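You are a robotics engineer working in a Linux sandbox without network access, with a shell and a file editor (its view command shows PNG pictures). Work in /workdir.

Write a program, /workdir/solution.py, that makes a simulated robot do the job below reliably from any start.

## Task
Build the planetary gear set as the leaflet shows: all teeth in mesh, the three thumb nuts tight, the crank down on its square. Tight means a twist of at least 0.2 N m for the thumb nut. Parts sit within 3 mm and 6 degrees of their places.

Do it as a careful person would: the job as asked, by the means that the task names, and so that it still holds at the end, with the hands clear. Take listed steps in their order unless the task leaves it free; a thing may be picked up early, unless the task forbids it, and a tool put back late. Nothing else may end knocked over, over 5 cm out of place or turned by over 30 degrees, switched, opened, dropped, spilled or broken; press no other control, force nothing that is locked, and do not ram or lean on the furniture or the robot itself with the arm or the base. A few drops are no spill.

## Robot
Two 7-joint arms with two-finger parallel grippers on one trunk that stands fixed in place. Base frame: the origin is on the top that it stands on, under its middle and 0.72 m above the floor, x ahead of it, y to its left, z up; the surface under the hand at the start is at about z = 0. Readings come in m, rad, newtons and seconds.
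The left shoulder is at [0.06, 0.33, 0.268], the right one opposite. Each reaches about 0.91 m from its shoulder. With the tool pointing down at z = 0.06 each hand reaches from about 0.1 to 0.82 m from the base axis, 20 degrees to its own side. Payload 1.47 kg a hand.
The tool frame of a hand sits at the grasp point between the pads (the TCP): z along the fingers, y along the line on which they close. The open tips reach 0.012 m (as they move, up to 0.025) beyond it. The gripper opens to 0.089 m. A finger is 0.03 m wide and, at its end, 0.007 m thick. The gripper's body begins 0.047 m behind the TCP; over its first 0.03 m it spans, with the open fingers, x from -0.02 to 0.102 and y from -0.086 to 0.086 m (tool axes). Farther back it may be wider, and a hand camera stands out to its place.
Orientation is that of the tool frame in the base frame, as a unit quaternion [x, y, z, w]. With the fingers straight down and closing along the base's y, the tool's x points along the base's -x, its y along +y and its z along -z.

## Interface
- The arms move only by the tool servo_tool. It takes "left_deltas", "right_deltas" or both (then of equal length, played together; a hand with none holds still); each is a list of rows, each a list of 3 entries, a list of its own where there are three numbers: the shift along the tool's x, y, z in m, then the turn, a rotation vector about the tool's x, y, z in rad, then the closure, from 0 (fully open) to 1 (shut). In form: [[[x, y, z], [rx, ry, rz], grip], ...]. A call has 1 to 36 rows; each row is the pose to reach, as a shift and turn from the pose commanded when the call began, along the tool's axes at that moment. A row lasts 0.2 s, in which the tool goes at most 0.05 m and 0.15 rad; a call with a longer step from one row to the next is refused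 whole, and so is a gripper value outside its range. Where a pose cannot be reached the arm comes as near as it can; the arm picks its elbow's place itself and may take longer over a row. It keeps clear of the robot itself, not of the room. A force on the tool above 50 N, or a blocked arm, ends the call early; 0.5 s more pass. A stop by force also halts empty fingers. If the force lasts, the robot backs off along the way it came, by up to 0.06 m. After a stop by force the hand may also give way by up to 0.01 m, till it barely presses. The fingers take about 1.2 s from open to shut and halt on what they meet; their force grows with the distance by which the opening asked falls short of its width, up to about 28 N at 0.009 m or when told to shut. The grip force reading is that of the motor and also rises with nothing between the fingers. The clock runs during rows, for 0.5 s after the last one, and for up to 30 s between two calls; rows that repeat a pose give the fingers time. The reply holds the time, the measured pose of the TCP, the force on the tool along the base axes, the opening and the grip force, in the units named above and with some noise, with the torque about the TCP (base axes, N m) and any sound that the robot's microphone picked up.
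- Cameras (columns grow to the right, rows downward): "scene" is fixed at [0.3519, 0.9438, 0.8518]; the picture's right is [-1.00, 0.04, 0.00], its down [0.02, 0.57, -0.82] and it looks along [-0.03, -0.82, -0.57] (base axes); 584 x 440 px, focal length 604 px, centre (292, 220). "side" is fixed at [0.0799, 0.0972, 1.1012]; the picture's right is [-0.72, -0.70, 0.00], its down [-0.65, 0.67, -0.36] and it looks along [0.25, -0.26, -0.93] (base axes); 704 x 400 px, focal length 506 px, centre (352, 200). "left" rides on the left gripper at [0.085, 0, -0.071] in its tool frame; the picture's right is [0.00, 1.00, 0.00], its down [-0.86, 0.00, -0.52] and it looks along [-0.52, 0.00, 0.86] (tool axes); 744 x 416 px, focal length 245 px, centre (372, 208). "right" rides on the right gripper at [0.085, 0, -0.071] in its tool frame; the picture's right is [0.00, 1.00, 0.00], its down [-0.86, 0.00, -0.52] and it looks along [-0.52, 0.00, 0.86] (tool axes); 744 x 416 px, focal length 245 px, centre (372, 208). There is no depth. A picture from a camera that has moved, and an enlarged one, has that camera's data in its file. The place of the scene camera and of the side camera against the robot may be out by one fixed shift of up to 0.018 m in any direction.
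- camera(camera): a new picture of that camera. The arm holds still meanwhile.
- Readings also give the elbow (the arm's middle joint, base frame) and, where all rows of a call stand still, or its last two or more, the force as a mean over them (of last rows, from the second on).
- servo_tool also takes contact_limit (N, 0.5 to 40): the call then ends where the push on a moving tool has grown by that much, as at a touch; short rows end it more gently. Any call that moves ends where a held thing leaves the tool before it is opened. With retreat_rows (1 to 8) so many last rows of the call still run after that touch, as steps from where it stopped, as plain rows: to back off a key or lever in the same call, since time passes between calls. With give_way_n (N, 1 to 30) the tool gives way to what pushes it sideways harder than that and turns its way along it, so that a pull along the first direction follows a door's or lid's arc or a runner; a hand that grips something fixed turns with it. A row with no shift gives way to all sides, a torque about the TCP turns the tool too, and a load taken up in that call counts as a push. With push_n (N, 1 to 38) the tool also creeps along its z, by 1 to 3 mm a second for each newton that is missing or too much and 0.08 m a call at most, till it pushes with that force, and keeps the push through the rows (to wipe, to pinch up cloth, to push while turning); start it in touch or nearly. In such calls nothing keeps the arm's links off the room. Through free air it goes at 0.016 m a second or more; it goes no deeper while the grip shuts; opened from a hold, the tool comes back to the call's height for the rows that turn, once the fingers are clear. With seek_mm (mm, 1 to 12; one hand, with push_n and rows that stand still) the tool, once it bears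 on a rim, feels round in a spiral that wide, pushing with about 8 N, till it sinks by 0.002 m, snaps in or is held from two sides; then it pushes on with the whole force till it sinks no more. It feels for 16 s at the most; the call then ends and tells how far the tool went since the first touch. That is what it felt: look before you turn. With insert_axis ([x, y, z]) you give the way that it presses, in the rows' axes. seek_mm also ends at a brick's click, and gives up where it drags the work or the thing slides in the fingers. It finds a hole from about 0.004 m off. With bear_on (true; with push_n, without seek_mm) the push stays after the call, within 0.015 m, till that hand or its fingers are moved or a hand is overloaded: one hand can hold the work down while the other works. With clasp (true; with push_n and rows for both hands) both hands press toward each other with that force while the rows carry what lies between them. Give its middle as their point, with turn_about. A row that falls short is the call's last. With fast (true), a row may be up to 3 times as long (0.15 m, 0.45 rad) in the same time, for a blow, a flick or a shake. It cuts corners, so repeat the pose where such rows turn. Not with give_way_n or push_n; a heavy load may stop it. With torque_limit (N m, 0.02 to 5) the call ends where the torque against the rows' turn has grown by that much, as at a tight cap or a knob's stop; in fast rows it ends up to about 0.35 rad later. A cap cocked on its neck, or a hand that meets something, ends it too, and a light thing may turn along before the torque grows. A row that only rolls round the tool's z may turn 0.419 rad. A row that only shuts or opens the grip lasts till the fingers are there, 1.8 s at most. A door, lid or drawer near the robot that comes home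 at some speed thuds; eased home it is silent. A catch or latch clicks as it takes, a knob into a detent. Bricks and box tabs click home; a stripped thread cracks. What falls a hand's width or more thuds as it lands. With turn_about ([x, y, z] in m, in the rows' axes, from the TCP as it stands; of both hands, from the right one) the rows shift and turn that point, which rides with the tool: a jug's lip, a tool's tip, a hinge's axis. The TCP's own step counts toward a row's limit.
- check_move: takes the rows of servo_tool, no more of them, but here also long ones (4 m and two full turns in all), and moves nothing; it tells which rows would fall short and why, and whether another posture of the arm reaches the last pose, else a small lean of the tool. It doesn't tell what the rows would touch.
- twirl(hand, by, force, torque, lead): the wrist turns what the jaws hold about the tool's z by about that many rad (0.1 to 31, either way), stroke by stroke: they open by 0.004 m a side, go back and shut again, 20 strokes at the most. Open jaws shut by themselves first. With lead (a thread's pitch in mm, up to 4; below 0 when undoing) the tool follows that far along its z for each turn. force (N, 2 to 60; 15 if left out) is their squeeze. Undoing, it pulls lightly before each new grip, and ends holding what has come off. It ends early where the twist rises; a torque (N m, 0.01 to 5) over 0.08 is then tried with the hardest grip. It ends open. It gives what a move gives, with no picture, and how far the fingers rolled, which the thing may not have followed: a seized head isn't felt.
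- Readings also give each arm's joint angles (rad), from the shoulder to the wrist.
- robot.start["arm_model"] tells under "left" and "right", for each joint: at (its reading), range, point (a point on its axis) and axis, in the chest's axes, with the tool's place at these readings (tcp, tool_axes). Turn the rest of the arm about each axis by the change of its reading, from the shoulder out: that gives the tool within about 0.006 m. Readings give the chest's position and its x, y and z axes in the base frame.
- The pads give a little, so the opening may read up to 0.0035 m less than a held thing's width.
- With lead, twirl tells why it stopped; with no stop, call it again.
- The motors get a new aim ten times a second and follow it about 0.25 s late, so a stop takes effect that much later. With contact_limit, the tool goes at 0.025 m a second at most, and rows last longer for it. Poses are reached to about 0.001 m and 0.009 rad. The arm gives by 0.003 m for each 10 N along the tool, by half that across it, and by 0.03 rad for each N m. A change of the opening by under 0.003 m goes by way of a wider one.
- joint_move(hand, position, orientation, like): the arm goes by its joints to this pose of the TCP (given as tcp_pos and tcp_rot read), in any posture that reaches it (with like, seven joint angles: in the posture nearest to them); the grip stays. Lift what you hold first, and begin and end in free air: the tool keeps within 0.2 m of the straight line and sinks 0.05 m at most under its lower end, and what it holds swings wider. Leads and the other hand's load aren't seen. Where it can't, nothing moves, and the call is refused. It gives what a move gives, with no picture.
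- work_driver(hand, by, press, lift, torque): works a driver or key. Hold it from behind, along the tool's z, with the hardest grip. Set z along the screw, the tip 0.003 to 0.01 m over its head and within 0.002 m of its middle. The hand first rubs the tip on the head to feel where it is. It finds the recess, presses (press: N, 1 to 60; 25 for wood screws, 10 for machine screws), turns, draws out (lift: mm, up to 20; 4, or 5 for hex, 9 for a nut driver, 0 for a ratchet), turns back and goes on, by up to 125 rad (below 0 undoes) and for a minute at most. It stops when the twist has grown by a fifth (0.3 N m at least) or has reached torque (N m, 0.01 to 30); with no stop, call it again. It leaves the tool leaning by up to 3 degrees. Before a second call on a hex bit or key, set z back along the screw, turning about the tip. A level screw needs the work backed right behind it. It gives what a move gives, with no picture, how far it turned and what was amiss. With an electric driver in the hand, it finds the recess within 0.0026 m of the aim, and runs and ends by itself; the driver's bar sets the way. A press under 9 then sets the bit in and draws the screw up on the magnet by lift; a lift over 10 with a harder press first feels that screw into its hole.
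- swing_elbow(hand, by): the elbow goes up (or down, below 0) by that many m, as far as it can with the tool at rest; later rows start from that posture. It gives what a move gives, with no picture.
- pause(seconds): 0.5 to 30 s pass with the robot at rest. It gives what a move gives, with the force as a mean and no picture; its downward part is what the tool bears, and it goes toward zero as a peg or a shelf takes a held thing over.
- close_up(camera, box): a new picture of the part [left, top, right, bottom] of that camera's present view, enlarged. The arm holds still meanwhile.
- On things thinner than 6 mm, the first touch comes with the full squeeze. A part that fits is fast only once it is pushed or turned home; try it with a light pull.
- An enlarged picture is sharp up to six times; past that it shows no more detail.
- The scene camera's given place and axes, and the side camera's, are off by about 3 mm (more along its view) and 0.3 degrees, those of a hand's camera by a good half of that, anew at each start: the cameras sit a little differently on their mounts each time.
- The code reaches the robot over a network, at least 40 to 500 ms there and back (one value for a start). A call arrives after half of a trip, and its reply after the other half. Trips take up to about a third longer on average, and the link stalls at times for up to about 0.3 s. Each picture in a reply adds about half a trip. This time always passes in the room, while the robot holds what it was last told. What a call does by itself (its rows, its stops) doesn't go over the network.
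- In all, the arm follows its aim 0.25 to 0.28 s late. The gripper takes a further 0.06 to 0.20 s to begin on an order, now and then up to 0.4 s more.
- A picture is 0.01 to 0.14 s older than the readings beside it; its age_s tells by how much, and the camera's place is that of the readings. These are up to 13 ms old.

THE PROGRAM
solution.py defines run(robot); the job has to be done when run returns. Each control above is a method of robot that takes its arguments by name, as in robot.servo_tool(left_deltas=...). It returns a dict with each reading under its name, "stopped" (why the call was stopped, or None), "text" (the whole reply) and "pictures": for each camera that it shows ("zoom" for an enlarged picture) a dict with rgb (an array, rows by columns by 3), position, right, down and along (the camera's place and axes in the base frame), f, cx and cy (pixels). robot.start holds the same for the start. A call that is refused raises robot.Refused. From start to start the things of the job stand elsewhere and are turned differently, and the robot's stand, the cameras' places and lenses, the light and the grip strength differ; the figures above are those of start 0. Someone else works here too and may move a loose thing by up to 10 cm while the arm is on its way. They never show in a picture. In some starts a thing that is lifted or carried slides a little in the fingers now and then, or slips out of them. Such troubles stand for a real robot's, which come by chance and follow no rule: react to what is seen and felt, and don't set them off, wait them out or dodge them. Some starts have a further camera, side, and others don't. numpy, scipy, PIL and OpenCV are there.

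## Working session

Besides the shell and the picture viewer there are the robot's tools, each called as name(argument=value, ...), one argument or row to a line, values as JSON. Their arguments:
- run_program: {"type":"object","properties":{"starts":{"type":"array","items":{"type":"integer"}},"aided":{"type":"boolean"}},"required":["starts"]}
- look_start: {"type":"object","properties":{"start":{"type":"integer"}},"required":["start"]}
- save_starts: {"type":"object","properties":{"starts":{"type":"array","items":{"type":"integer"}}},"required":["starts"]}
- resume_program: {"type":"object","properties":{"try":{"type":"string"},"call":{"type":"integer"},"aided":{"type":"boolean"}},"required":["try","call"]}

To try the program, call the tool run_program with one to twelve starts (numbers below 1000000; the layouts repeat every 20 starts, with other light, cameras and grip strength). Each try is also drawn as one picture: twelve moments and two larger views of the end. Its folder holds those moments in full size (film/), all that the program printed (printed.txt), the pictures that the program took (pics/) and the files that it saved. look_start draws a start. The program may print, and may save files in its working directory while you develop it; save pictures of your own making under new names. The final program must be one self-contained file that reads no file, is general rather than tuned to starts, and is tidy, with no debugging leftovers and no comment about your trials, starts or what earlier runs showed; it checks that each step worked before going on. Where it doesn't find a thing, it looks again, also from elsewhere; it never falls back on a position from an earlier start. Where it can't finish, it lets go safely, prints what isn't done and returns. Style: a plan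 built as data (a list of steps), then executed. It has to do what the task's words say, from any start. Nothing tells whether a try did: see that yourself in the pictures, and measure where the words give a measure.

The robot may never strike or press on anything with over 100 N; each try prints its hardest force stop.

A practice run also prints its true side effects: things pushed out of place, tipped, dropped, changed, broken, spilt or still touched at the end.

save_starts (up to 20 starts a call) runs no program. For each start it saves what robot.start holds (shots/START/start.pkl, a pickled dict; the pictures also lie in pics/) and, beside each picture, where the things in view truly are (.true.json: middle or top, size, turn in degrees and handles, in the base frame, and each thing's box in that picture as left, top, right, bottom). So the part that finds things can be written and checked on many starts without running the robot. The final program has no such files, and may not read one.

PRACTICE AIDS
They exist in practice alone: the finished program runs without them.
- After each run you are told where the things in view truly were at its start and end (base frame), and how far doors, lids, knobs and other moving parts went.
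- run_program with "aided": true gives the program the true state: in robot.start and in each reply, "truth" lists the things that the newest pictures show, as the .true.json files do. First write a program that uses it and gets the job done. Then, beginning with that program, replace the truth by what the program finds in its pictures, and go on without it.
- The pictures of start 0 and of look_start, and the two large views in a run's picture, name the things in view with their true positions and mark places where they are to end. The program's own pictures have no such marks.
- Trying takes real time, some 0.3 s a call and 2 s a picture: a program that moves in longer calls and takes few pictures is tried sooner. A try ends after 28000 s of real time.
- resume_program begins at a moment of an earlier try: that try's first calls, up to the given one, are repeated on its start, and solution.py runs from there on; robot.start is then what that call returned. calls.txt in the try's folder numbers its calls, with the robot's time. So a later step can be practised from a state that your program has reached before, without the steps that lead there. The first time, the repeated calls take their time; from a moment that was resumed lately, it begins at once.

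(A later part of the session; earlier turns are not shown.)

```bash
cd /workdir && cat src/i_arms.py src/j_pick.py
```

```text
# ---------------------------------------------------------------- getting about and looking

CRUISE, HIGH = 0.09, 0.35
LOOKOUTS = (
    [("right", 0.37, y, HIGH, -TAU / 4) for y in (-0.44, -0.18, 0.1)] + [("left", 0.37, y, HIGH, TAU / 4) for y in (0.25, -0.12)],
    [("right", x, y, 0.22, TAU / 2) for x, y in ((0.3, 0.12), (0.3, -0.1), (0.32, -0.33), (0.3, -0.55), (0.5, -0.45), (0.5, 0.05))],
)


class Arms:
    """Moves one hand at a time about the bench, and looks with it."""

    def __init__(self, robot):
        self.robot = robot
        self.hands = {name: Hand(robot, name) for name in ("left", "right")}
        self.bench = Bench(list(self.hands.values()))
        self.active = self.hands["right"]

    def way(self, hand, goal, then=(), height=CRUISE):
        """A clear route to the goal that the arm can follow, and the poses after it too; or None."""
        balls = hand.balls()
        sag = max(place[2, 3] - lowest(place, balls) for place in (hand.now, goal))
        needed = min(0.002, self.bench.room(hand, [hand.now, goal], balls) - MM)
        clear = (route for route in hand.routes(goal, height + sag) if self.bench.room(hand, route, balls) > needed)
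        return next((route for route in islice(clear, 4) if hand.can_follow([*route, *then])), None)

    def reach(self, hand, goal, then=(), height=CRUISE):
        """Goes to the goal if there is a way; returns whether there was."""
        route = self.way(hand, goal, then, height)
        if route:
            require(hand.follow(route))
        return bool(route)

    def travel(self, hand, goal, height=CRUISE):
        if not self.reach(hand, goal, height=height):
            self.rise(hand)
            if not self.reach(hand, goal, height=height):
                raise Trouble("there is no clear way")

    def rise(self, hand):
        """Draws the hand up out of the work and brings it to an easy pose in front of its shoulder."""
        away = UP if hand.load else hand.now[:3, 2]
        if hand.now[2, 3] < 0.14:
            hand.go(shifted(hand.now, away * (0.15 - hand.now[2, 3]) / max(away[2], 0.7)), 0.01, contact_limit=20)
        low, high = (hand.from_polar(0.38, -0.3 * hand.side, z, np.pi) for z in (0.2, HIGH))
        route = self.way(hand, low if hand.load else high)
        if not route or hand.follow(route):
            hand.go(shifted(hand.now, UP * (HIGH - hand.now[2, 3])), contact_limit=20)
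        if hand.now[2, 3] > HIGH - 0.03:
            note("   unwind from", hand.reading("joint angles"))  #DEV
            with suppress(Trouble):
                hand.unwind(high)
            note("            to", hand.reading("joint angles"), six(hand.now))  #DEV

    def park(self, hand):
        if not hand.parked:
            if hand.now[2, 3] < HIGH - 0.05:
                self.rise(hand)
            self.travel(hand, hand.from_polar(0.47, 1.3 * hand.side, HIGH + 0.03, np.pi - hand.side), HIGH - 0.03)
            hand.parked = True

    def take_turn(self, hand):
        """Puts the other hand aside and brings this one in over the bench."""
        for other in self.hands.values():
            if other is not hand:
                self.park(other)
        self.active = hand
        if hand.parked:
            hand.parked = False
            self.travel(hand, hand.from_polar(0.36, -0.2 * hand.side, HIGH, np.pi), HIGH - 0.03)

    def employ(self, hand):
        self.take_turn(hand)
        if hand.plate is None:
            self.calibrate(hand)

    def look_out(self, lookouts):
        """Yields the hand and its picture for each of these places that can be reached."""
        for name, x, y, z, yaw in lookouts:
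            hand = self.hands[name]
            self.take_turn(hand)
            if self.reach(hand, pose([x, y, z], yaw=yaw), height=z - 0.03):
                yield hand, hand.look()

    def survey(self):
        """Looks over the bench, then closer and from elsewhere, till the plate and all loose parts are found."""
        bench, found = self.bench, []
        bench.views, bench.loose = [], []
        for lookouts in LOOKOUTS:
            looks = list(self.look_out(lookouts))
            bench.views += [view for _, view in looks]
            bench.leaflets = bench.leaflets or find_leaflets(bench.views)
            found += [thing for hand, view in looks for thing in bench.spot(hand, view, (PLATE, *PARTS))]
            if bench.plate is None:
                bench.plate = next((thing.place for thing in distinct(found) if thing.kind is PLATE and thing.merit > SURE), None)
            if bench.plate is not None:
                bench.take_stock(list(filter(bench.on_the_mat, found)))
                self.search()
                if not bench.lacking():
                    break
        if bench.plate is None:
            raise Trouble("the plate was not found")

    def search(self):
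        """Looks closely at the plate and at patches that may be a missing part, lying on or against other things."""
        bench = self.bench
        if bench.lacking():
            self.examine(bench.plate[:3, 3])
        for kind in bench.lacking():
            guesses = distinct(bench.hunt(self.active, bench.views, kind), 0.06)
            for guess in sorted(guesses, key=lambda guess: -guess.merit * bench.trust(guess, 0.07))[:3]:
                if kind in bench.lacking():
                    note("   guess", kind.name, six(guess.place), guess.merit)  #DEV
                    self.examine(guess.middle)
                    bench.mirages += [guess] * (kind in bench.lacking())

    def examine(self, point):
        hand = min(self.hands.values(), key=lambda hand: abs(hand.polar(pose(point))[0] - 0.45) + 0.1 * hand.parked)
        self.employ(hand)
        if len(views := list(self.look_round(hand, point))) > 1:
            for kind in self.bench.lacking():
                self.bench.locate(hand, views, kind)

    def look_round(self, hand, point):
        """Pictures of what is around that point from three sides, the hand a little nearer the plate."""
        point = point * [1, 1, 0]
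        over = point + np.clip(self.bench.plate[:3, 3] - point, -0.05, 0.05)
        bearing, roll = hand.polar(pose(over))[1], hand.polar(hand.now)[3]
        hand.aim_jaws(FULL_OPENING)
        for side in sorted((1.2, np.pi, TAU - 1.2), reverse=bool(roll > np.pi)):
            if self.reach(hand, pose([*over[:2], 0.16], yaw=bearing + side)):
                yield hand.look(point + PLATE.shape.vertices)

    def calibrate(self, hand):
        """Learns where this hand's camera sits and where it finds the plate."""
        plate = self.bench.plate
        views, others = list(self.look_round(hand, plate[:3, 3])), self.bench.bodies(hand, PLATE)

        def moved(values):
            return nudged(plate, np.r_[values[6:8], 0, 0, 0, values[8]])

        fit = fit_edges(lambda values: [(view, nudged(view.stated, values[:6]), PLATE.shape, moved(values), others) for view in views],
                        [2 * MM] * 3 + [0.004] * 3 + [5 * MM] * 2 + [0.03], (12, 9, 6, 4, 2.5, 1.5, 1, 0.7))
        note("calibrate", hand.name, fit.values * 1000, fit.support, fit.count)  #DEV
        if fit.support < 0.4:
            self.bench.plate = self.bench.plate if self.bench.built else None
            raise Trouble("the plate could not be measured")
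        hand.mount, hand.plate = fit.values[:6], moved(fit.values)
        self.bench.plate = hand.plate

    def check_plate(self, hand, view):
        """Measures the plate anew, as this hand finds it in its present posture."""
        others = self.bench.bodies(hand, PLATE) + ([(hand.load.kind.shape, hand.now @ hand.load.place)] if hand.load else [])
        place, fit = refit([view], PLATE.shape, hand.plate, others, sigma=[1.5 * MM] * 3 + [0, 0, 0.01])
        note("   plate", fit.values * 1000, fit.support, fit.count, six(place))  #DEV
        if fit.support > 0.4:
            hand.plate = place


# ---------------------------------------------------------------- picking up and setting down

PINCH, RELEASE, LEAST_SLACK = 0.007, 0.013, 6
LEANS = (-0.6, -0.35, 0.35, 0.6, 0.75, 0.9, 1.05)


def pinch_point(width):
    """The point between the pads, in the hand's frame, that is brought to a part's grip."""
    return UP * (PINCH - tip_depth(width))


def overhang(lean):
    """How far the corners of the finger tips reach below the pinch point."""
    return PINCH * max(0.0, np.cos(lean)) + FINGER_WIDTH / 2 * abs(np.sin(lean))


def backed(place, by):
    return place @ pose(UP * by)


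def grasps(thing, grip, lean):
    """Poses of the hand that pinch the thing with about level jaws, leaning by that much about their line."""
    ground = thing.corners[:, 2].min()
    for frame in thing.place @ np.array(grip.frames):
        if not thing.upright:
            frame = frame @ pose(yaw=np.clip(wrap(np.arctan2(frame[2, 1], frame[2, 0]), np.pi), -grip.swivel, grip.swivel))
        if (slope := abs(frame[2, 1])) < 0.31:
            skew = lean - np.arctan2(-frame[2, 0], frame[2, 2])
            pinch = frame @ pose(UP * overhang(skew), turn([0, skew, 0]))
            rise = max(0.0, ground + 2 * MM + overhang(lean) + slope * (grip.wide / 2 + 0.007) - pinch[2, 3])
            yield shifted(pinch, UP * rise) @ pose(-pinch_point(grip.shut))


def ways_to_grip(thing):
    """The grips and leans to try, the plainest first."""
    grips = thing.kind.grips
    if thing.upright:
        yield grips[:1], (0.0,)
        yield grips[:1], LEANS
    yield grips, (0.0, *LEANS)
    yield [replace(grip, slack=LEAST_SLACK) for grip in grips], (0.0, *LEANS)


def nearest_grasp(thing, grip, wanted, lean):
    """The grasp on the thing that is much like the wanted one, or None."""
    def change(grasp):
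        step = inverse(wanted) @ grasp
        return length(step[:3, 3]) + 0.05 * length(turn_vector(step[:3, :3]))

    return min((grasp for grasp in grasps(thing, grip, lean) if change(grasp) < 0.025), key=change, default=None)


def lays(load, grip):
    """Ways to put the load on the mat at the origin, the more upright the cheaper: (cost, pose of the hand)."""
    found, balls = [], hand_balls(grip.shut)
    for lean in np.arange(-18, 23) * 0.05:
        hand = pose(rotation=turn([0, lean, 0]))
        held = Thing(load.kind, hand @ load.place)
        hand = shifted(hand, -np.r_[held.middle[:2], held.corners[:, 2].min()])
        rest, fall = load.kind.nearest_rest(held.place)
        if fall < (0.3 if rest < 1 else 0.5) and lowest(hand, balls) > MM:
            found.append((4 * rest + 8 * fall + lean ** 2, hand))
    return sorted(found, key=lambda lay: lay[0])


def hold_cost(thing, grip, grasp):
    """How slight the hold is, and how far from upright it leaves the thing; infinite if it can't be taken."""
    shut, shape, on_thing = hand_balls(grip.shut + 3 * MM), thing.kind.shape, inverse(thing.place) @ grasp
    hold = min((shape.gap(apply(on_thing, pad)) < 0.7 * MM).sum() for pad in pad_points(grip.shut))
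    if hold < 2 or lowest(grasp, shut) < 0 or (shape.gap(apply(on_thing, shut[:, :3])) - shut[:, 3]).min() < -MM:
        return np.inf
    if thing.upright:
        return 3 / hold + 3 * tilt_of(grasp)
    return 3 / hold + tilt_of(grasp) + min((cost for cost, _ in lays(Thing(thing.kind, inverse(on_thing)), grip)), default=np.inf)


def best_holds(thing):
    """The few best grasps on a lying thing, wherever it may be: (cost, grip, grasp)."""
    holds = [(hold_cost(thing, grip, grasp), grip, grasp) for grip, lean in product(thing.kind.grips, LEANS) for grasp in grasps(thing, grip, lean)]
    return sorted(holds, key=lambda hold: hold[0])[:10]


def at_rest(thing):
    """The thing as it will lie on the mat once it is let go."""
    rest = min((rest for rests in thing.kind.rests(True) for rest in rests),
               key=lambda rest: length(rest[:3, 2] - thing.place[:3, 2]) + 0.3 * length(rest[:3, 0] - thing.place[:3, 0]) * bool(thing.kind.period))
    return Thing(thing.kind, shifted(rest, (thing.middle - Thing(thing.kind, rest).middle) * [1, 1, 0]), 1.0)


class Handler(Arms):
    """Picks loose parts up and sets them down."""

    def __init__(self, robot):
        super().__init__(robot)
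        self.tried = []

    def access_cost(self, hand, thing, grip, grasp):
        """How hard the grasp is for this arm, and how tight the room for its fingers; infinite if it can't be done."""
        cost = hand.strain(grasp) + hand.strain(backed(grasp, 0.08))
        if cost == np.inf:
            return cost
        room = self.bench.room(hand, [backed(grasp, by) for by in (0, 0.015, 0.035, 0.06, 0.09)], hand_balls(grip.wide), thing)
        repeats = sum(other is hand and np.allclose(grasp, place, atol=0.2) and apart(grasp, place) < 0.01 for other, place in self.tried)
        return cost + 2 * max(0.0, 1 - room / 0.015) + 0.7 * repeats if room > 0 else np.inf

    def choices(self, hand, thing, grips, leans):
        """The grasps that this hand can take, best first: (cost, grip, grasp)."""
        found = []
        for grip, lean in product(grips, leans):
            for grasp in grasps(thing, grip, lean):
                cost = self.access_cost(hand, thing, grip, grasp)
                if cost < np.inf and (cost := cost + hold_cost(thing, grip, grasp)) < np.inf:
                    found.append((cost, grip, grasp))
        return sorted(found, key=lambda choice: choice[0])

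    def approach(self, thing):
        """Brings a hand over the thing, if one can get there; returns the grasp that it is to take."""
        for grips, leans in ways_to_grip(thing):
            offers = [(hand, choices) for hand in self.hands.values() if (choices := self.choices(hand, thing, grips, leans))]
            for hand, choices in sorted(offers, key=lambda offer: offer[1][0][0] + 0.7 * offer[0].parked):
                self.employ(hand)
                for _, hand.grip, grasp in choices[:40]:
                    hover = backed(grasp, max(0.06, CRUISE + 0.015 - grasp[2, 3]) / max(0.8, grasp[2, 2]))
                    hand.aim_jaws(hand.grip.wide if any(leans) else FULL_OPENING)
                    if self.reach(hand, hover, line(hover, grasp)):
                        note("   approach", hand.name, six(grasp), _, hand.grip.width, hand.grip.slack, [k for k, g in enumerate(thing.kind.grips) if g.frames is hand.grip.frames])  #DEV
                        self.tried.append((hand, grasp))
                        return grasp
        return None

    def sight(self, hand, thing):
        """Finds the thing anew from above: where it was, or else where it has been moved to."""
        view, others = hand.look(), self.bench.bodies(hand, thing)
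        seen = [new for new in self.bench.spot(hand, view, [thing.kind], self.bench.disturbed)
                if self.bench.on_the_mat(new) and not any(new.near(old) for old in self.bench.loose if old is not thing)]
        place, fit = best_fit(refit([view], thing.kind.shape, start.place, others, (5, 3, 2, 1.2, 0.8))
                              for start in (thing, *seen) if start.near(thing, 0.03))
        note("   seen", six(place), fit.support, [(six(new.place)[[0, 1, 3, 4]].round(), round(new.merit, 2)) for new in seen])  #DEV
        moved = [new for new in seen if new.merit > SURE and new.near(thing, 0.2)]
        if fit.support < 0.45 and not moved:
            raise Trouble(f"the {thing.kind.name} is no longer there")
        thing.place = place if fit.support >= 0.45 else moved[0].place

    def close_in(self, hand, thing, grasp):
        """Lowers the open jaws round the thing, looking on the way; returns the grasp, or None if it has moved."""
        lean = hand.polar(grasp)[5]
        self.sight(hand, thing)
        if (grasp := nearest_grasp(thing, hand.grip, grasp, lean)) is None:
            return None
        hand.set_jaws(hand.grip.wide)
        require(hand.go(backed(grasp, 0.03), 5 * MM, contact_limit=5))
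        place, fit = refit([hand.look(thing.corners)], thing.kind.shape, thing.place, self.bench.bodies(hand, thing), (4, 2.5, 1.5, 1, 0.6))
        note("   close", six(place), fit.values * 1000, fit.support, fit.count)  #DEV
        if fit.support < 0.4:
            return None
        thing.place = place
        if (grasp := nearest_grasp(thing, hand.grip, grasp, lean)) is not None:
            require(hand.go(grasp, 4 * MM, contact_limit=5))
            hand.settle(grasp, pinch_point(hand.grip.shut), 0.6 * MM)
        return grasp

    def pick(self, thing):
        """Lifts the thing with one of the hands; returns whether any could get at it."""
        self.bench.mirages.append(thing)
        for _ in range(4):
            if (grasp := self.approach(thing)) is None:
                return False
            if (grasp := self.close_in(self.active, thing, grasp)) is not None:
                break
        else:
            raise Trouble(f"the {thing.kind.name} can't be made out")
        hand = self.active
        hand.set_jaws(0)
        note("   gripped", six(inverse(grasp) @ hand.now), hand.opening * 1000, hand.reading("force"), hand.reading("grip_force"))  #DEV
        if not hand.holds():
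            raise Trouble(f"the jaws missed the {thing.kind.name}")
        hand.load = Thing(thing.kind, inverse(hand.now) @ thing.place)
        hand.load.place[1, 3] = (inverse(grasp) @ thing.place)[1, 3]
        self.bench.loose.remove(thing)
        self.bench.mirages.remove(thing)
        self.bench.vacated = [thing.middle * [1, 1, 0]]
        lifts = backed(hand.now, 0.04), shifted(hand.now, UP * 0.04)
        require(hand.go(max(lifts, key=lambda lift: self.bench.room(hand, line(hand.now, lift, 0.015), hand.balls())), 0.015))
        return True

    def measure(self, hand):
        """Finds how the load sits in the hand; it may have slid between the pads."""
        load, now = hand.load, hand.now
        if not hand.holds():
            raise Trouble(f"the {load.kind.name} has slipped out")
        view = hand.look(apply(now, load.corners))

        def trial(x, z, pitch):
            return refit([view], load.kind.shape, now @ load.place, (), (3, 2, 1.2, 0.8, 0.5, 0.4),
                         [4 * MM, 0.7 * MM, 4 * MM, 0.03, 0.15, 0.06], backed(now, pinch_point(hand.opening)[2]), [x, 0, z, 0, pitch, 0])

        place, fit = trial(0, 0, 0)
        if fit.support < 0.66:
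            note("   in hand?", fit.values[:3] * 1000, np.degrees(fit.values[3:]), fit.support, fit.count)  #DEV
            place, fit = best_fit(trial(*start) for start in product((0, -5 * MM, 5 * MM), (0, -5 * MM, 5 * MM), (0, -0.15, 0.15)))
        note("   in hand", fit.values[:3] * 1000, np.degrees(fit.values[3:]), fit.support, fit.count)  #DEV
        if fit.support > 0.4:
            load.place = inverse(now) @ place

    def let_go(self, hand):
        """Opens the jaws a little and draws them back."""
        hand.set_jaws(hand.grip.shut + RELEASE)
        hand.load = None
        require(hand.go(backed(hand.now, 0.04), 0.015))

    def landings(self, hand):
        """Poses of the hand with its load on a free spot, best first. A part left lying is to be easy to take up again."""
        load, balls, found = hand.load, hand_balls(hand.opening + RELEASE), []
        spots = [place for berth in (0.045, 0.02, 0.002)
                 for place in islice(self.bench.free_spots(hand, load.kind.shape.radius + berth), 0, 24, 8)]
        for lay_cost, lay in lays(load, hand.grip)[:3]:
            laid = at_rest(Thing(load.kind, lay @ load.place))
            holds = [] if laid.upright else best_holds(laid)
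            for (rank, place), k in product(enumerate(spots), range(12)):
                site = pose(place, yaw=k * TAU / 12)
                goal = site @ lay
                cost = lay_cost + 2 * hand.strain(goal) + 0.15 * rank + 0.1 * abs(hand.polar(goal)[3] - hand.polar(hand.now)[3])
                if cost < np.inf and self.bench.room(hand, [goal, backed(goal, 0.04)], balls) > 0.003:
                    again = [hold + self.access_cost(hand, laid, grip, site @ grasp) for hold, grip, grasp in holds]
                    found.append((cost + min(20, min(again, default=0)), goal))
        return [goal for _, goal in sorted(found, key=lambda landing: landing[0])]

    def set_down(self, hand):
        """Puts the load on the mat, as upright as it can."""
        self.measure(hand)
        for goal in self.landings(hand)[:30]:
            hover = shifted(goal, UP * 0.07)
            if self.reach(hand, hover, line(hover, goal)):
                break
        else:
            raise Trouble(f"there is no room to set the {hand.load.kind.name} down")
        hand.go(shifted(goal, -UP * 6 * MM), 3 * MM, contact_limit=3)
        place = hand.now @ hand.load.place
        note("   set down", six(place), six(hand.now), (hand.now[2, 3] - goal[2, 3]) * 1000, hand.opening * 1000)  #DEV
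        if not hand.holds() or hand.now[2, 3] - goal[2, 3] > 0.012:
            raise Trouble(f"the {hand.load.kind.name} did not come down on the mat")
        self.bench.loose.append(at_rest(Thing(hand.load.kind, place)))
        self.let_go(hand)
```

```bash
cd /workdir && cat src/k_build.py; cat dev/inject.py; cat dev/lg.sh dev/seg.sh; cat /tmp/scen.py
```

```text
# ---------------------------------------------------------------- the work

TRIES = 7
TORQUE, LEAD = 0.32, 0.9
SEATED = (1 * MM, 1 * MM, 3 * MM, 0, 0, 0.15)


class Builder(Handler):
    """Carries out the steps of the plan and checks each."""

    def seats(self, hand, step):
        """Poses of the hand with its load in the step's place, best first."""
        yaw, period = step.turned(self.bench.built, step.at)
        balls, found = hand_balls(hand.grip.wide), []
        for angle in np.arange(yaw, yaw + TAU - 0.01, period or TAU / 24):
            goal = hand.plate @ step.place(angle) @ inverse(hand.load.place)
            cost = hand.strain(goal) + 0.1 * abs(hand.polar(goal)[3] - hand.polar(hand.now)[3])
            if cost < np.inf and (room := self.bench.room(hand, [goal], balls)) > -3 * MM:
                found.append((cost + 4 * max(0.0, 1 - room / 0.008), goal))
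        return [goal for _, goal in sorted(found, key=lambda choice: choice[0])]

    def load_on_plate(self, hand):
        return inverse(hand.plate) @ hand.now @ hand.load.place

    def seat_of(self, hand, step):
        """The pose of the hand that has its load in the step's place with the least turning."""
        yaw, period = step.turned(self.bench.built, step.at)
        present = yaw_of(self.load_on_plate(hand))
        return hand.plate @ step.place(present + (wrap(yaw - present, period) if period else 0)) @ inverse(hand.load.place)

    def press(self, hand, step, goal, force):
        """Lowers the load till it meets something; returns whether that is its seat."""
        hand.go(shifted(goal, -UP * 3 * MM), 2 * MM, contact_limit=force)
        note("   down", (self.load_on_plate(hand)[:3, 3] - step.place()[:3, 3]) * 1000, hand.reading("force"), hand.reading("wrist_torque"), hand.opening * 1000)  #DEV
        if not hand.holds():
            raise Trouble(f"the {step.kind.name} has slipped out")
        return self.load_on_plate(hand)[2, 3] - step.seat * MM < 1.5 * MM

    def work_in(self, hand):
        """Bears down lightly while the load goes round in small circles and rocks about its axis."""
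        part, places = hand.now @ hand.load.place, []
        rock = min(0.1, 3 * MM / hand.load.kind.shape.radius)
        for k in range(1, 33):
            size = min(k / 24, (32 - k) / 8)
            sway = pose(heading(k * TAU / 8) * size * 1.6 * MM, yaw=size * rock * np.sin(k * TAU / 5.3))
            places.append(part @ sway @ inverse(hand.load.place))
        hand.servo(hand.rows_to(places), push_n=5)
        note("   worked", hand.reply["stopped"], six(self.load_on_plate(hand)))  #DEV

    def insert(self, hand, step):
        """Measures load and plate, lines them up and lowers the load; returns whether it went home."""
        self.measure(hand)
        self.check_plate(hand, hand.look())
        goal = self.seat_of(hand, step)
        if tilt_of(goal) > 0.5 or self.bench.room(hand, [goal], hand_balls(hand.opening)) < -4 * MM:
            raise Trouble(f"the {step.kind.name} has slid too far in the fingers")
        ready = shifted(goal, UP * (step.entry - step.seat + 4) * MM)
        require(hand.go(shifted(ready, UP * max(hand.now[2, 3] - ready[2, 3], 3 * MM))))
        if hand.go(ready, 5 * MM, contact_limit=6):
            return False
        hand.settle(ready, hand.load.place[:3, 3], 0.35 * MM)
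        if self.press(hand, step, goal, 6):
            return True
        self.work_in(hand)
        return self.press(hand, step, goal, 10)

    def fetch(self, kind):
        """Returns a hand that holds such a part fit for building in.

        A part that lies over or in a corner is first set right on a free spot; so is a neighbour that is in the way.
        """
        def effort(thing):
            return min(3, self.active.strain(pose(thing.middle, yaw=np.pi))) - thing.merit + 5 * self.bench.on_the_mat(thing)

        for _ in range(6):
            wanted = min((thing for thing in self.bench.loose if thing.kind is kind), key=effort, default=None)
            if wanted is None:
                raise Trouble(f"no {kind.name} was found")
            crowd = sorted((thing for thing in self.bench.loose if thing is not wanted), key=wanted.gap_to)
            if not any(self.pick(thing) for thing in (wanted, *crowd) if thing is wanted or wanted.gap_to(thing) < 0.04):
                raise Trouble(f"no hand can get at the {kind.name}")
            hand = self.active
            if hand.grip is kind.grips[0] and tilt_of(hand.load.place) < 0.4:
                return hand
            self.set_down(hand)
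        raise Trouble(f"the {kind.name} can't be set upright")

    def fit(self, step):
        hand = self.fetch(step.kind)
        for goal in self.seats(hand, step)[:8]:
            hover = shifted(goal, UP * (CRUISE - step.seat * MM))
            if self.reach(hand, hover, line(hover, goal)):
                break
        else:
            raise Trouble("the hand can't get to the place")
        for _ in range(3):
            if self.insert(hand, step):
                break
            require(hand.go(shifted(hand.now, UP * (CRUISE - self.load_on_plate(hand)[2, 3])), 0.008))
        else:
            raise Trouble(f"the {step.kind.name} does not go on")
        yaw = yaw_of(self.load_on_plate(hand))
        self.let_go(hand)
        if not self.inspect(hand, step, [yaw]):
            raise Trouble(f"the {step.kind.name} is not in its place")

    def tighten(self, step):
        hand, grip = self.active, NUT.grips[0]
        nut = next(thing for thing in self.bench.built if thing.kind is NUT and apart(thing.place, step.place()) < 0.01)

        def grasp(yaw):
            return next(grasps(Thing(NUT, pose((hand.plate @ nut.place)[:3, 3], yaw=yaw)), grip, 0))

        goal = grasp(hand.polar(hand.plate @ nut.place)[1] + np.pi)
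        hand.aim_jaws(grip.shut + RELEASE)
        self.travel(hand, backed(goal, 0.04))
        require(hand.go(goal, 4 * MM, contact_limit=5))
        for _ in range(5):
            hand.settle(grasp(yaw_of(hand.now)), pinch_point(grip.shut), 0.6 * MM)
            stopped = hand.call(self.robot.twirl, hand=hand.name, by=31, lead=LEAD, torque=TORQUE)
            hand.aim_jaws(hand.opening)
            nut.place[2, 3] = max(step.seat * MM, nut.place[2, 3] - hand.reply["fingers rolled"] / TAU * LEAD * MM)
            note("   twirl", stopped, hand.reply["fingers rolled"], six(inverse(grasp(yaw_of(hand.now))) @ hand.now), hand.opening * 1000)  #DEV
            if stopped:
                break
        require(hand.go(backed(hand.now, 0.04), 0.015))
        if "torque asked" not in (stopped or "") or not self.inspect(hand, step, [0.0], nut):
            raise Trouble("the thumb nut did not come tight on its seat")

    def views_of_work(self, hand):
        """A picture from where the hand is, then, as long as more are wanted, from other sides."""
        hand.aim_jaws(FULL_OPENING)
        if tilt_of(hand.now) < 0.1 and apart(hand.now, hand.plate) < 0.1 and hand.now[2, 3] < 0.16:
            require(hand.go(shifted(hand.now, UP * (0.15 - hand.now[2, 3]))))
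            yield hand.look(apply(hand.plate, PLATE.shape.vertices))
        yield from self.look_round(hand, hand.plate[:3, 3])

    def inspect(self, hand, step, yaws, known=None):
        """Returns whether the step's part stands in its place; if so, notes it and how all toothed parts are turned."""
        bench = self.bench
        for view in self.views_of_work(hand):
            self.check_plate(hand, view)
            place, fit = best_fit(refit([view], step.kind.shape, hand.plate @ step.place(yaw), bench.bodies(hand, known),
                                        (2.5, 1.5, 1, 0.7), SEATED) for yaw in yaws)
            note("   inspect", step.kind.name, fit.values * 1000, fit.support, fit.count)  #DEV
            if fit.support > 0.4 and length(fit.values[:3]) < 2.8 * MM:
                bench.built = [thing for thing in bench.built if thing is not known]
                bench.built.append(Thing(step.kind, step.place(yaw_of(inverse(hand.plate) @ place))))
                break
        else:
            return False
        for thing in bench.built[:-1]:
            if thing.kind in (SUN, PLANET, RING):
                place, fit = refit([view], thing.kind.shape, hand.plate @ thing.place, bench.bodies(hand, thing), (2.5, 1.5, 1, 0.7))
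                note("     built", thing.kind.name, six(inverse(hand.plate) @ place), fit.values * 1000, fit.support, fit.count)  #DEV
                if fit.support > 0.35:
                    thing.place = pose(thing.place[:3, 3], yaw=yaw_of(inverse(hand.plate) @ place))
        return True

    def free_hand(self):
        """Gets the working hand clear and empty; returns whether it had a part to set down."""
        hand = self.active
        holding = hand.load is not None and hand.holds()
        if not holding:
            hand.load = None
            hand.set_jaws(min(FULL_OPENING, max(hand.opening + 0.006, 0.03)))
        self.rise(hand)
        if holding:
            self.set_down(hand)
        return holding

    def recover(self, step):
        """Clears up after a trouble and looks for what is lost; returns whether the step's part is in its place after all."""
        hand, self.bench.disturbed = self.active, True
        at_work = hand.plate is not None and apart(hand.now, hand.plate) < 0.13
        if self.free_hand() or step.action != "fit":
            return False
        if at_work and self.inspect(hand, step, [yaw_of(rest) for rest in next(step.kind.rests(False))]):
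            return True
        self.survey()
        return False

    def carry_out(self, step):
        note("STEP", step.name, self.active.reply["clock"])  #DEV
        self.tried = []
        for attempt in range(TRIES):
            try:
                if attempt and self.recover(step):
                    return
                if self.bench.plate is None:
                    self.survey()
                return getattr(self, step.action)(step)
            except Trouble as trouble:
                note("TROUBLE", trouble, self.active.reply["clock"], six(self.active.now), self.active.opening * 1000)  #DEV
                print(f"{step.name}: {trouble}")
        raise Trouble(f"{TRIES} tries have failed")

    def withdraw(self):
        """Leaves the hands empty and clear of the work."""
        for _ in range(3):
            with suppress(Trouble):
                if not self.free_hand():
                    return


def run(robot):
    builder, todo = Builder(robot), list(PLAN)
    try:
        while todo:
            builder.carry_out(todo[0])
            todo.pop(0)
        print("The gear set is built.")
    except Trouble as trouble:
        print(f"Stopped: {trouble}. Not done: {', '.join(step.name for step in todo)}.")
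    builder.withdraw()


# ---- practice harness: deliberate drops
class Dropper(Builder):
    def __init__(self, robot, drops):
        super().__init__(robot)
        self.drops = drops
        self.dice = np.random.default_rng(int(robot.start["pictures"]["scene"]["rgb"].sum()) + SALT)

    def seats(self, hand, step):
        mode = self.drops.pop(step.name, None)
        if mode:
            d = self.dice
            for _ in range(40):
                if mode == "plate":
                    xy = hand.plate[:2, 3] + d.normal(0, 0.04, 2)
                elif mode == "edge":
                    a = d.choice([1, 2, 3]) * TAU / 4
                    xy = hand.plate[:2, 3] + heading(a)[:2] * d.uniform(0.08, 0.115) + heading(a + TAU / 4)[:2] * d.uniform(-0.08, 0.08)
                elif mode == "thing" and self.bench.loose:
                    xy = self.bench.loose[d.integers(len(self.bench.loose))].middle[:2] + d.normal(0, 0.015, 2)
                else:
                    xy = np.array([d.uniform(0.22, 0.4), hand.plate[1, 3] + d.uniform(-0.3, 0.3)])
                if xy[0] < 0.2: continue
                lean = d.choice([0, 0.5]) if mode in ("plate", "edge") and step.kind is BUSH else 0.6 if mode == "mat" else 0.0
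                rot = turn(UP * (hand.polar(pose([*xy, 0]))[1] + np.pi + d.uniform(-1, 1))) @ turn([0, lean, 0])
                goal = pose(rotation=rot)
                held = Thing(step.kind, goal @ hand.load.place)
                goal = shifted(goal, np.r_[xy - held.middle[:2], CRUISE + 0.005 - held.corners[:, 2].min()])
                if hand.strain(goal) < 1 and self.reach(hand, goal):
                    hand.set_jaws(hand.grip.shut + 0.02)
                    hand.call(self.robot.pause, seconds=1.5)
                    note("DROPPED", mode, step.kind.name, xy * 1000, lean)
                    hand.set_jaws(0)
                    raise Trouble("dropped")
        return super().seats(hand, step)

    def survey(self):
        try:
            super().survey()
        finally:
            t = self.active.robot.camera(camera=self.active.name).get("truth") if self.bench.disturbed else None
            for x in (t or {}).get("things", []) if isinstance(t, dict) else t or []:
                if (x.get("tilt") or 0) > 3 or x["foot_top_z"][0] > 0.002:
                    if not any(length(np.array(x["centre"][:2]) - (self.bench.plate @ b.place)[:2, 3]) < 0.004 and x.get("tilt", 0) < 3 for b in self.bench.built):
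                        note("   TRUTH", x["name"], np.array(x["centre"]) * 1000, x.get("tilt"), x.get("yaw"))


def run(robot):
    seed = int(robot.start["pictures"]["scene"]["rgb"].sum()) + SALT
    drops, last = scenario(np.random.default_rng(seed))
    note("SCENARIO", drops)
    builder, todo = Dropper(robot, {PLAN[k].name: mode for k, mode in drops.items()}), list(PLAN[:last])
    try:
        while todo:
            builder.carry_out(todo[0])
            todo.pop(0)
        print("The gear set is built.")
    except Trouble as trouble:
        print(f"Stopped: {trouble}. Not done: {', '.join(step.name for step in todo)}.")
    builder.withdraw()
#!/bin/bash
# usage: lg.sh run_dir [width]
grep -vE "^       [+-] |^TROUBLE stopped" /workdir/runs/$1/log.txt | sed -E 's/stopped in row ([0-9]+) \((\w+) hand\): /r\1 /; s/; the commanded[^[]*/ /; s/ +/ /g; s/np.float64|array//g; s/\[ /[/g; s/ \]/]/g' | cut -c1-${2:-150}
#!/bin/bash
# usage: seg.sh run_dir from_regex nlines [width]
sed -n "/$2/,\$p" /workdir/runs/$1/log.txt | grep -vE "^       [+-] |unwind from|^            to|^   plate|^   inspect|^     built|lower arm|^      stop:" | sed -E 's/stopped in row ([0-9]+) \((\w+) hand\): /r\1 /; s/\(the readings[^[]*/ /; s/; the commanded[^[]*/ /; s/ +/ /g; s/np.float64|array//g; s/\[ /[/g; s/ \]/]/g; s/^ stock .*\] \[/ stock [/; s/([0-9]\.[0-9])[0-9]+([] ])/\1\2/g' | head -$3 | cut -c1-${4:-150}
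SALT = 2
def scenario(d):
    modes = ["mat", "plate", "edge", "thing"]
    steps = [int(d.integers(4)), int(d.choice([4, 5, 6, 7, 8])), int(d.choice([9, 10, 12, 14, 16]))]
    return {k: str(d.choice(modes, p=[0.35, 0.3, 0.2, 0.15])) for k in steps}, 17
```

```bash
cd /workdir && cat src/*.py > solution.py && ./py -c "import solution" 2>&1 | tail -3; rm -rf keep/src_018; cp -r src keep/src_018
```

```text
(no output)
```

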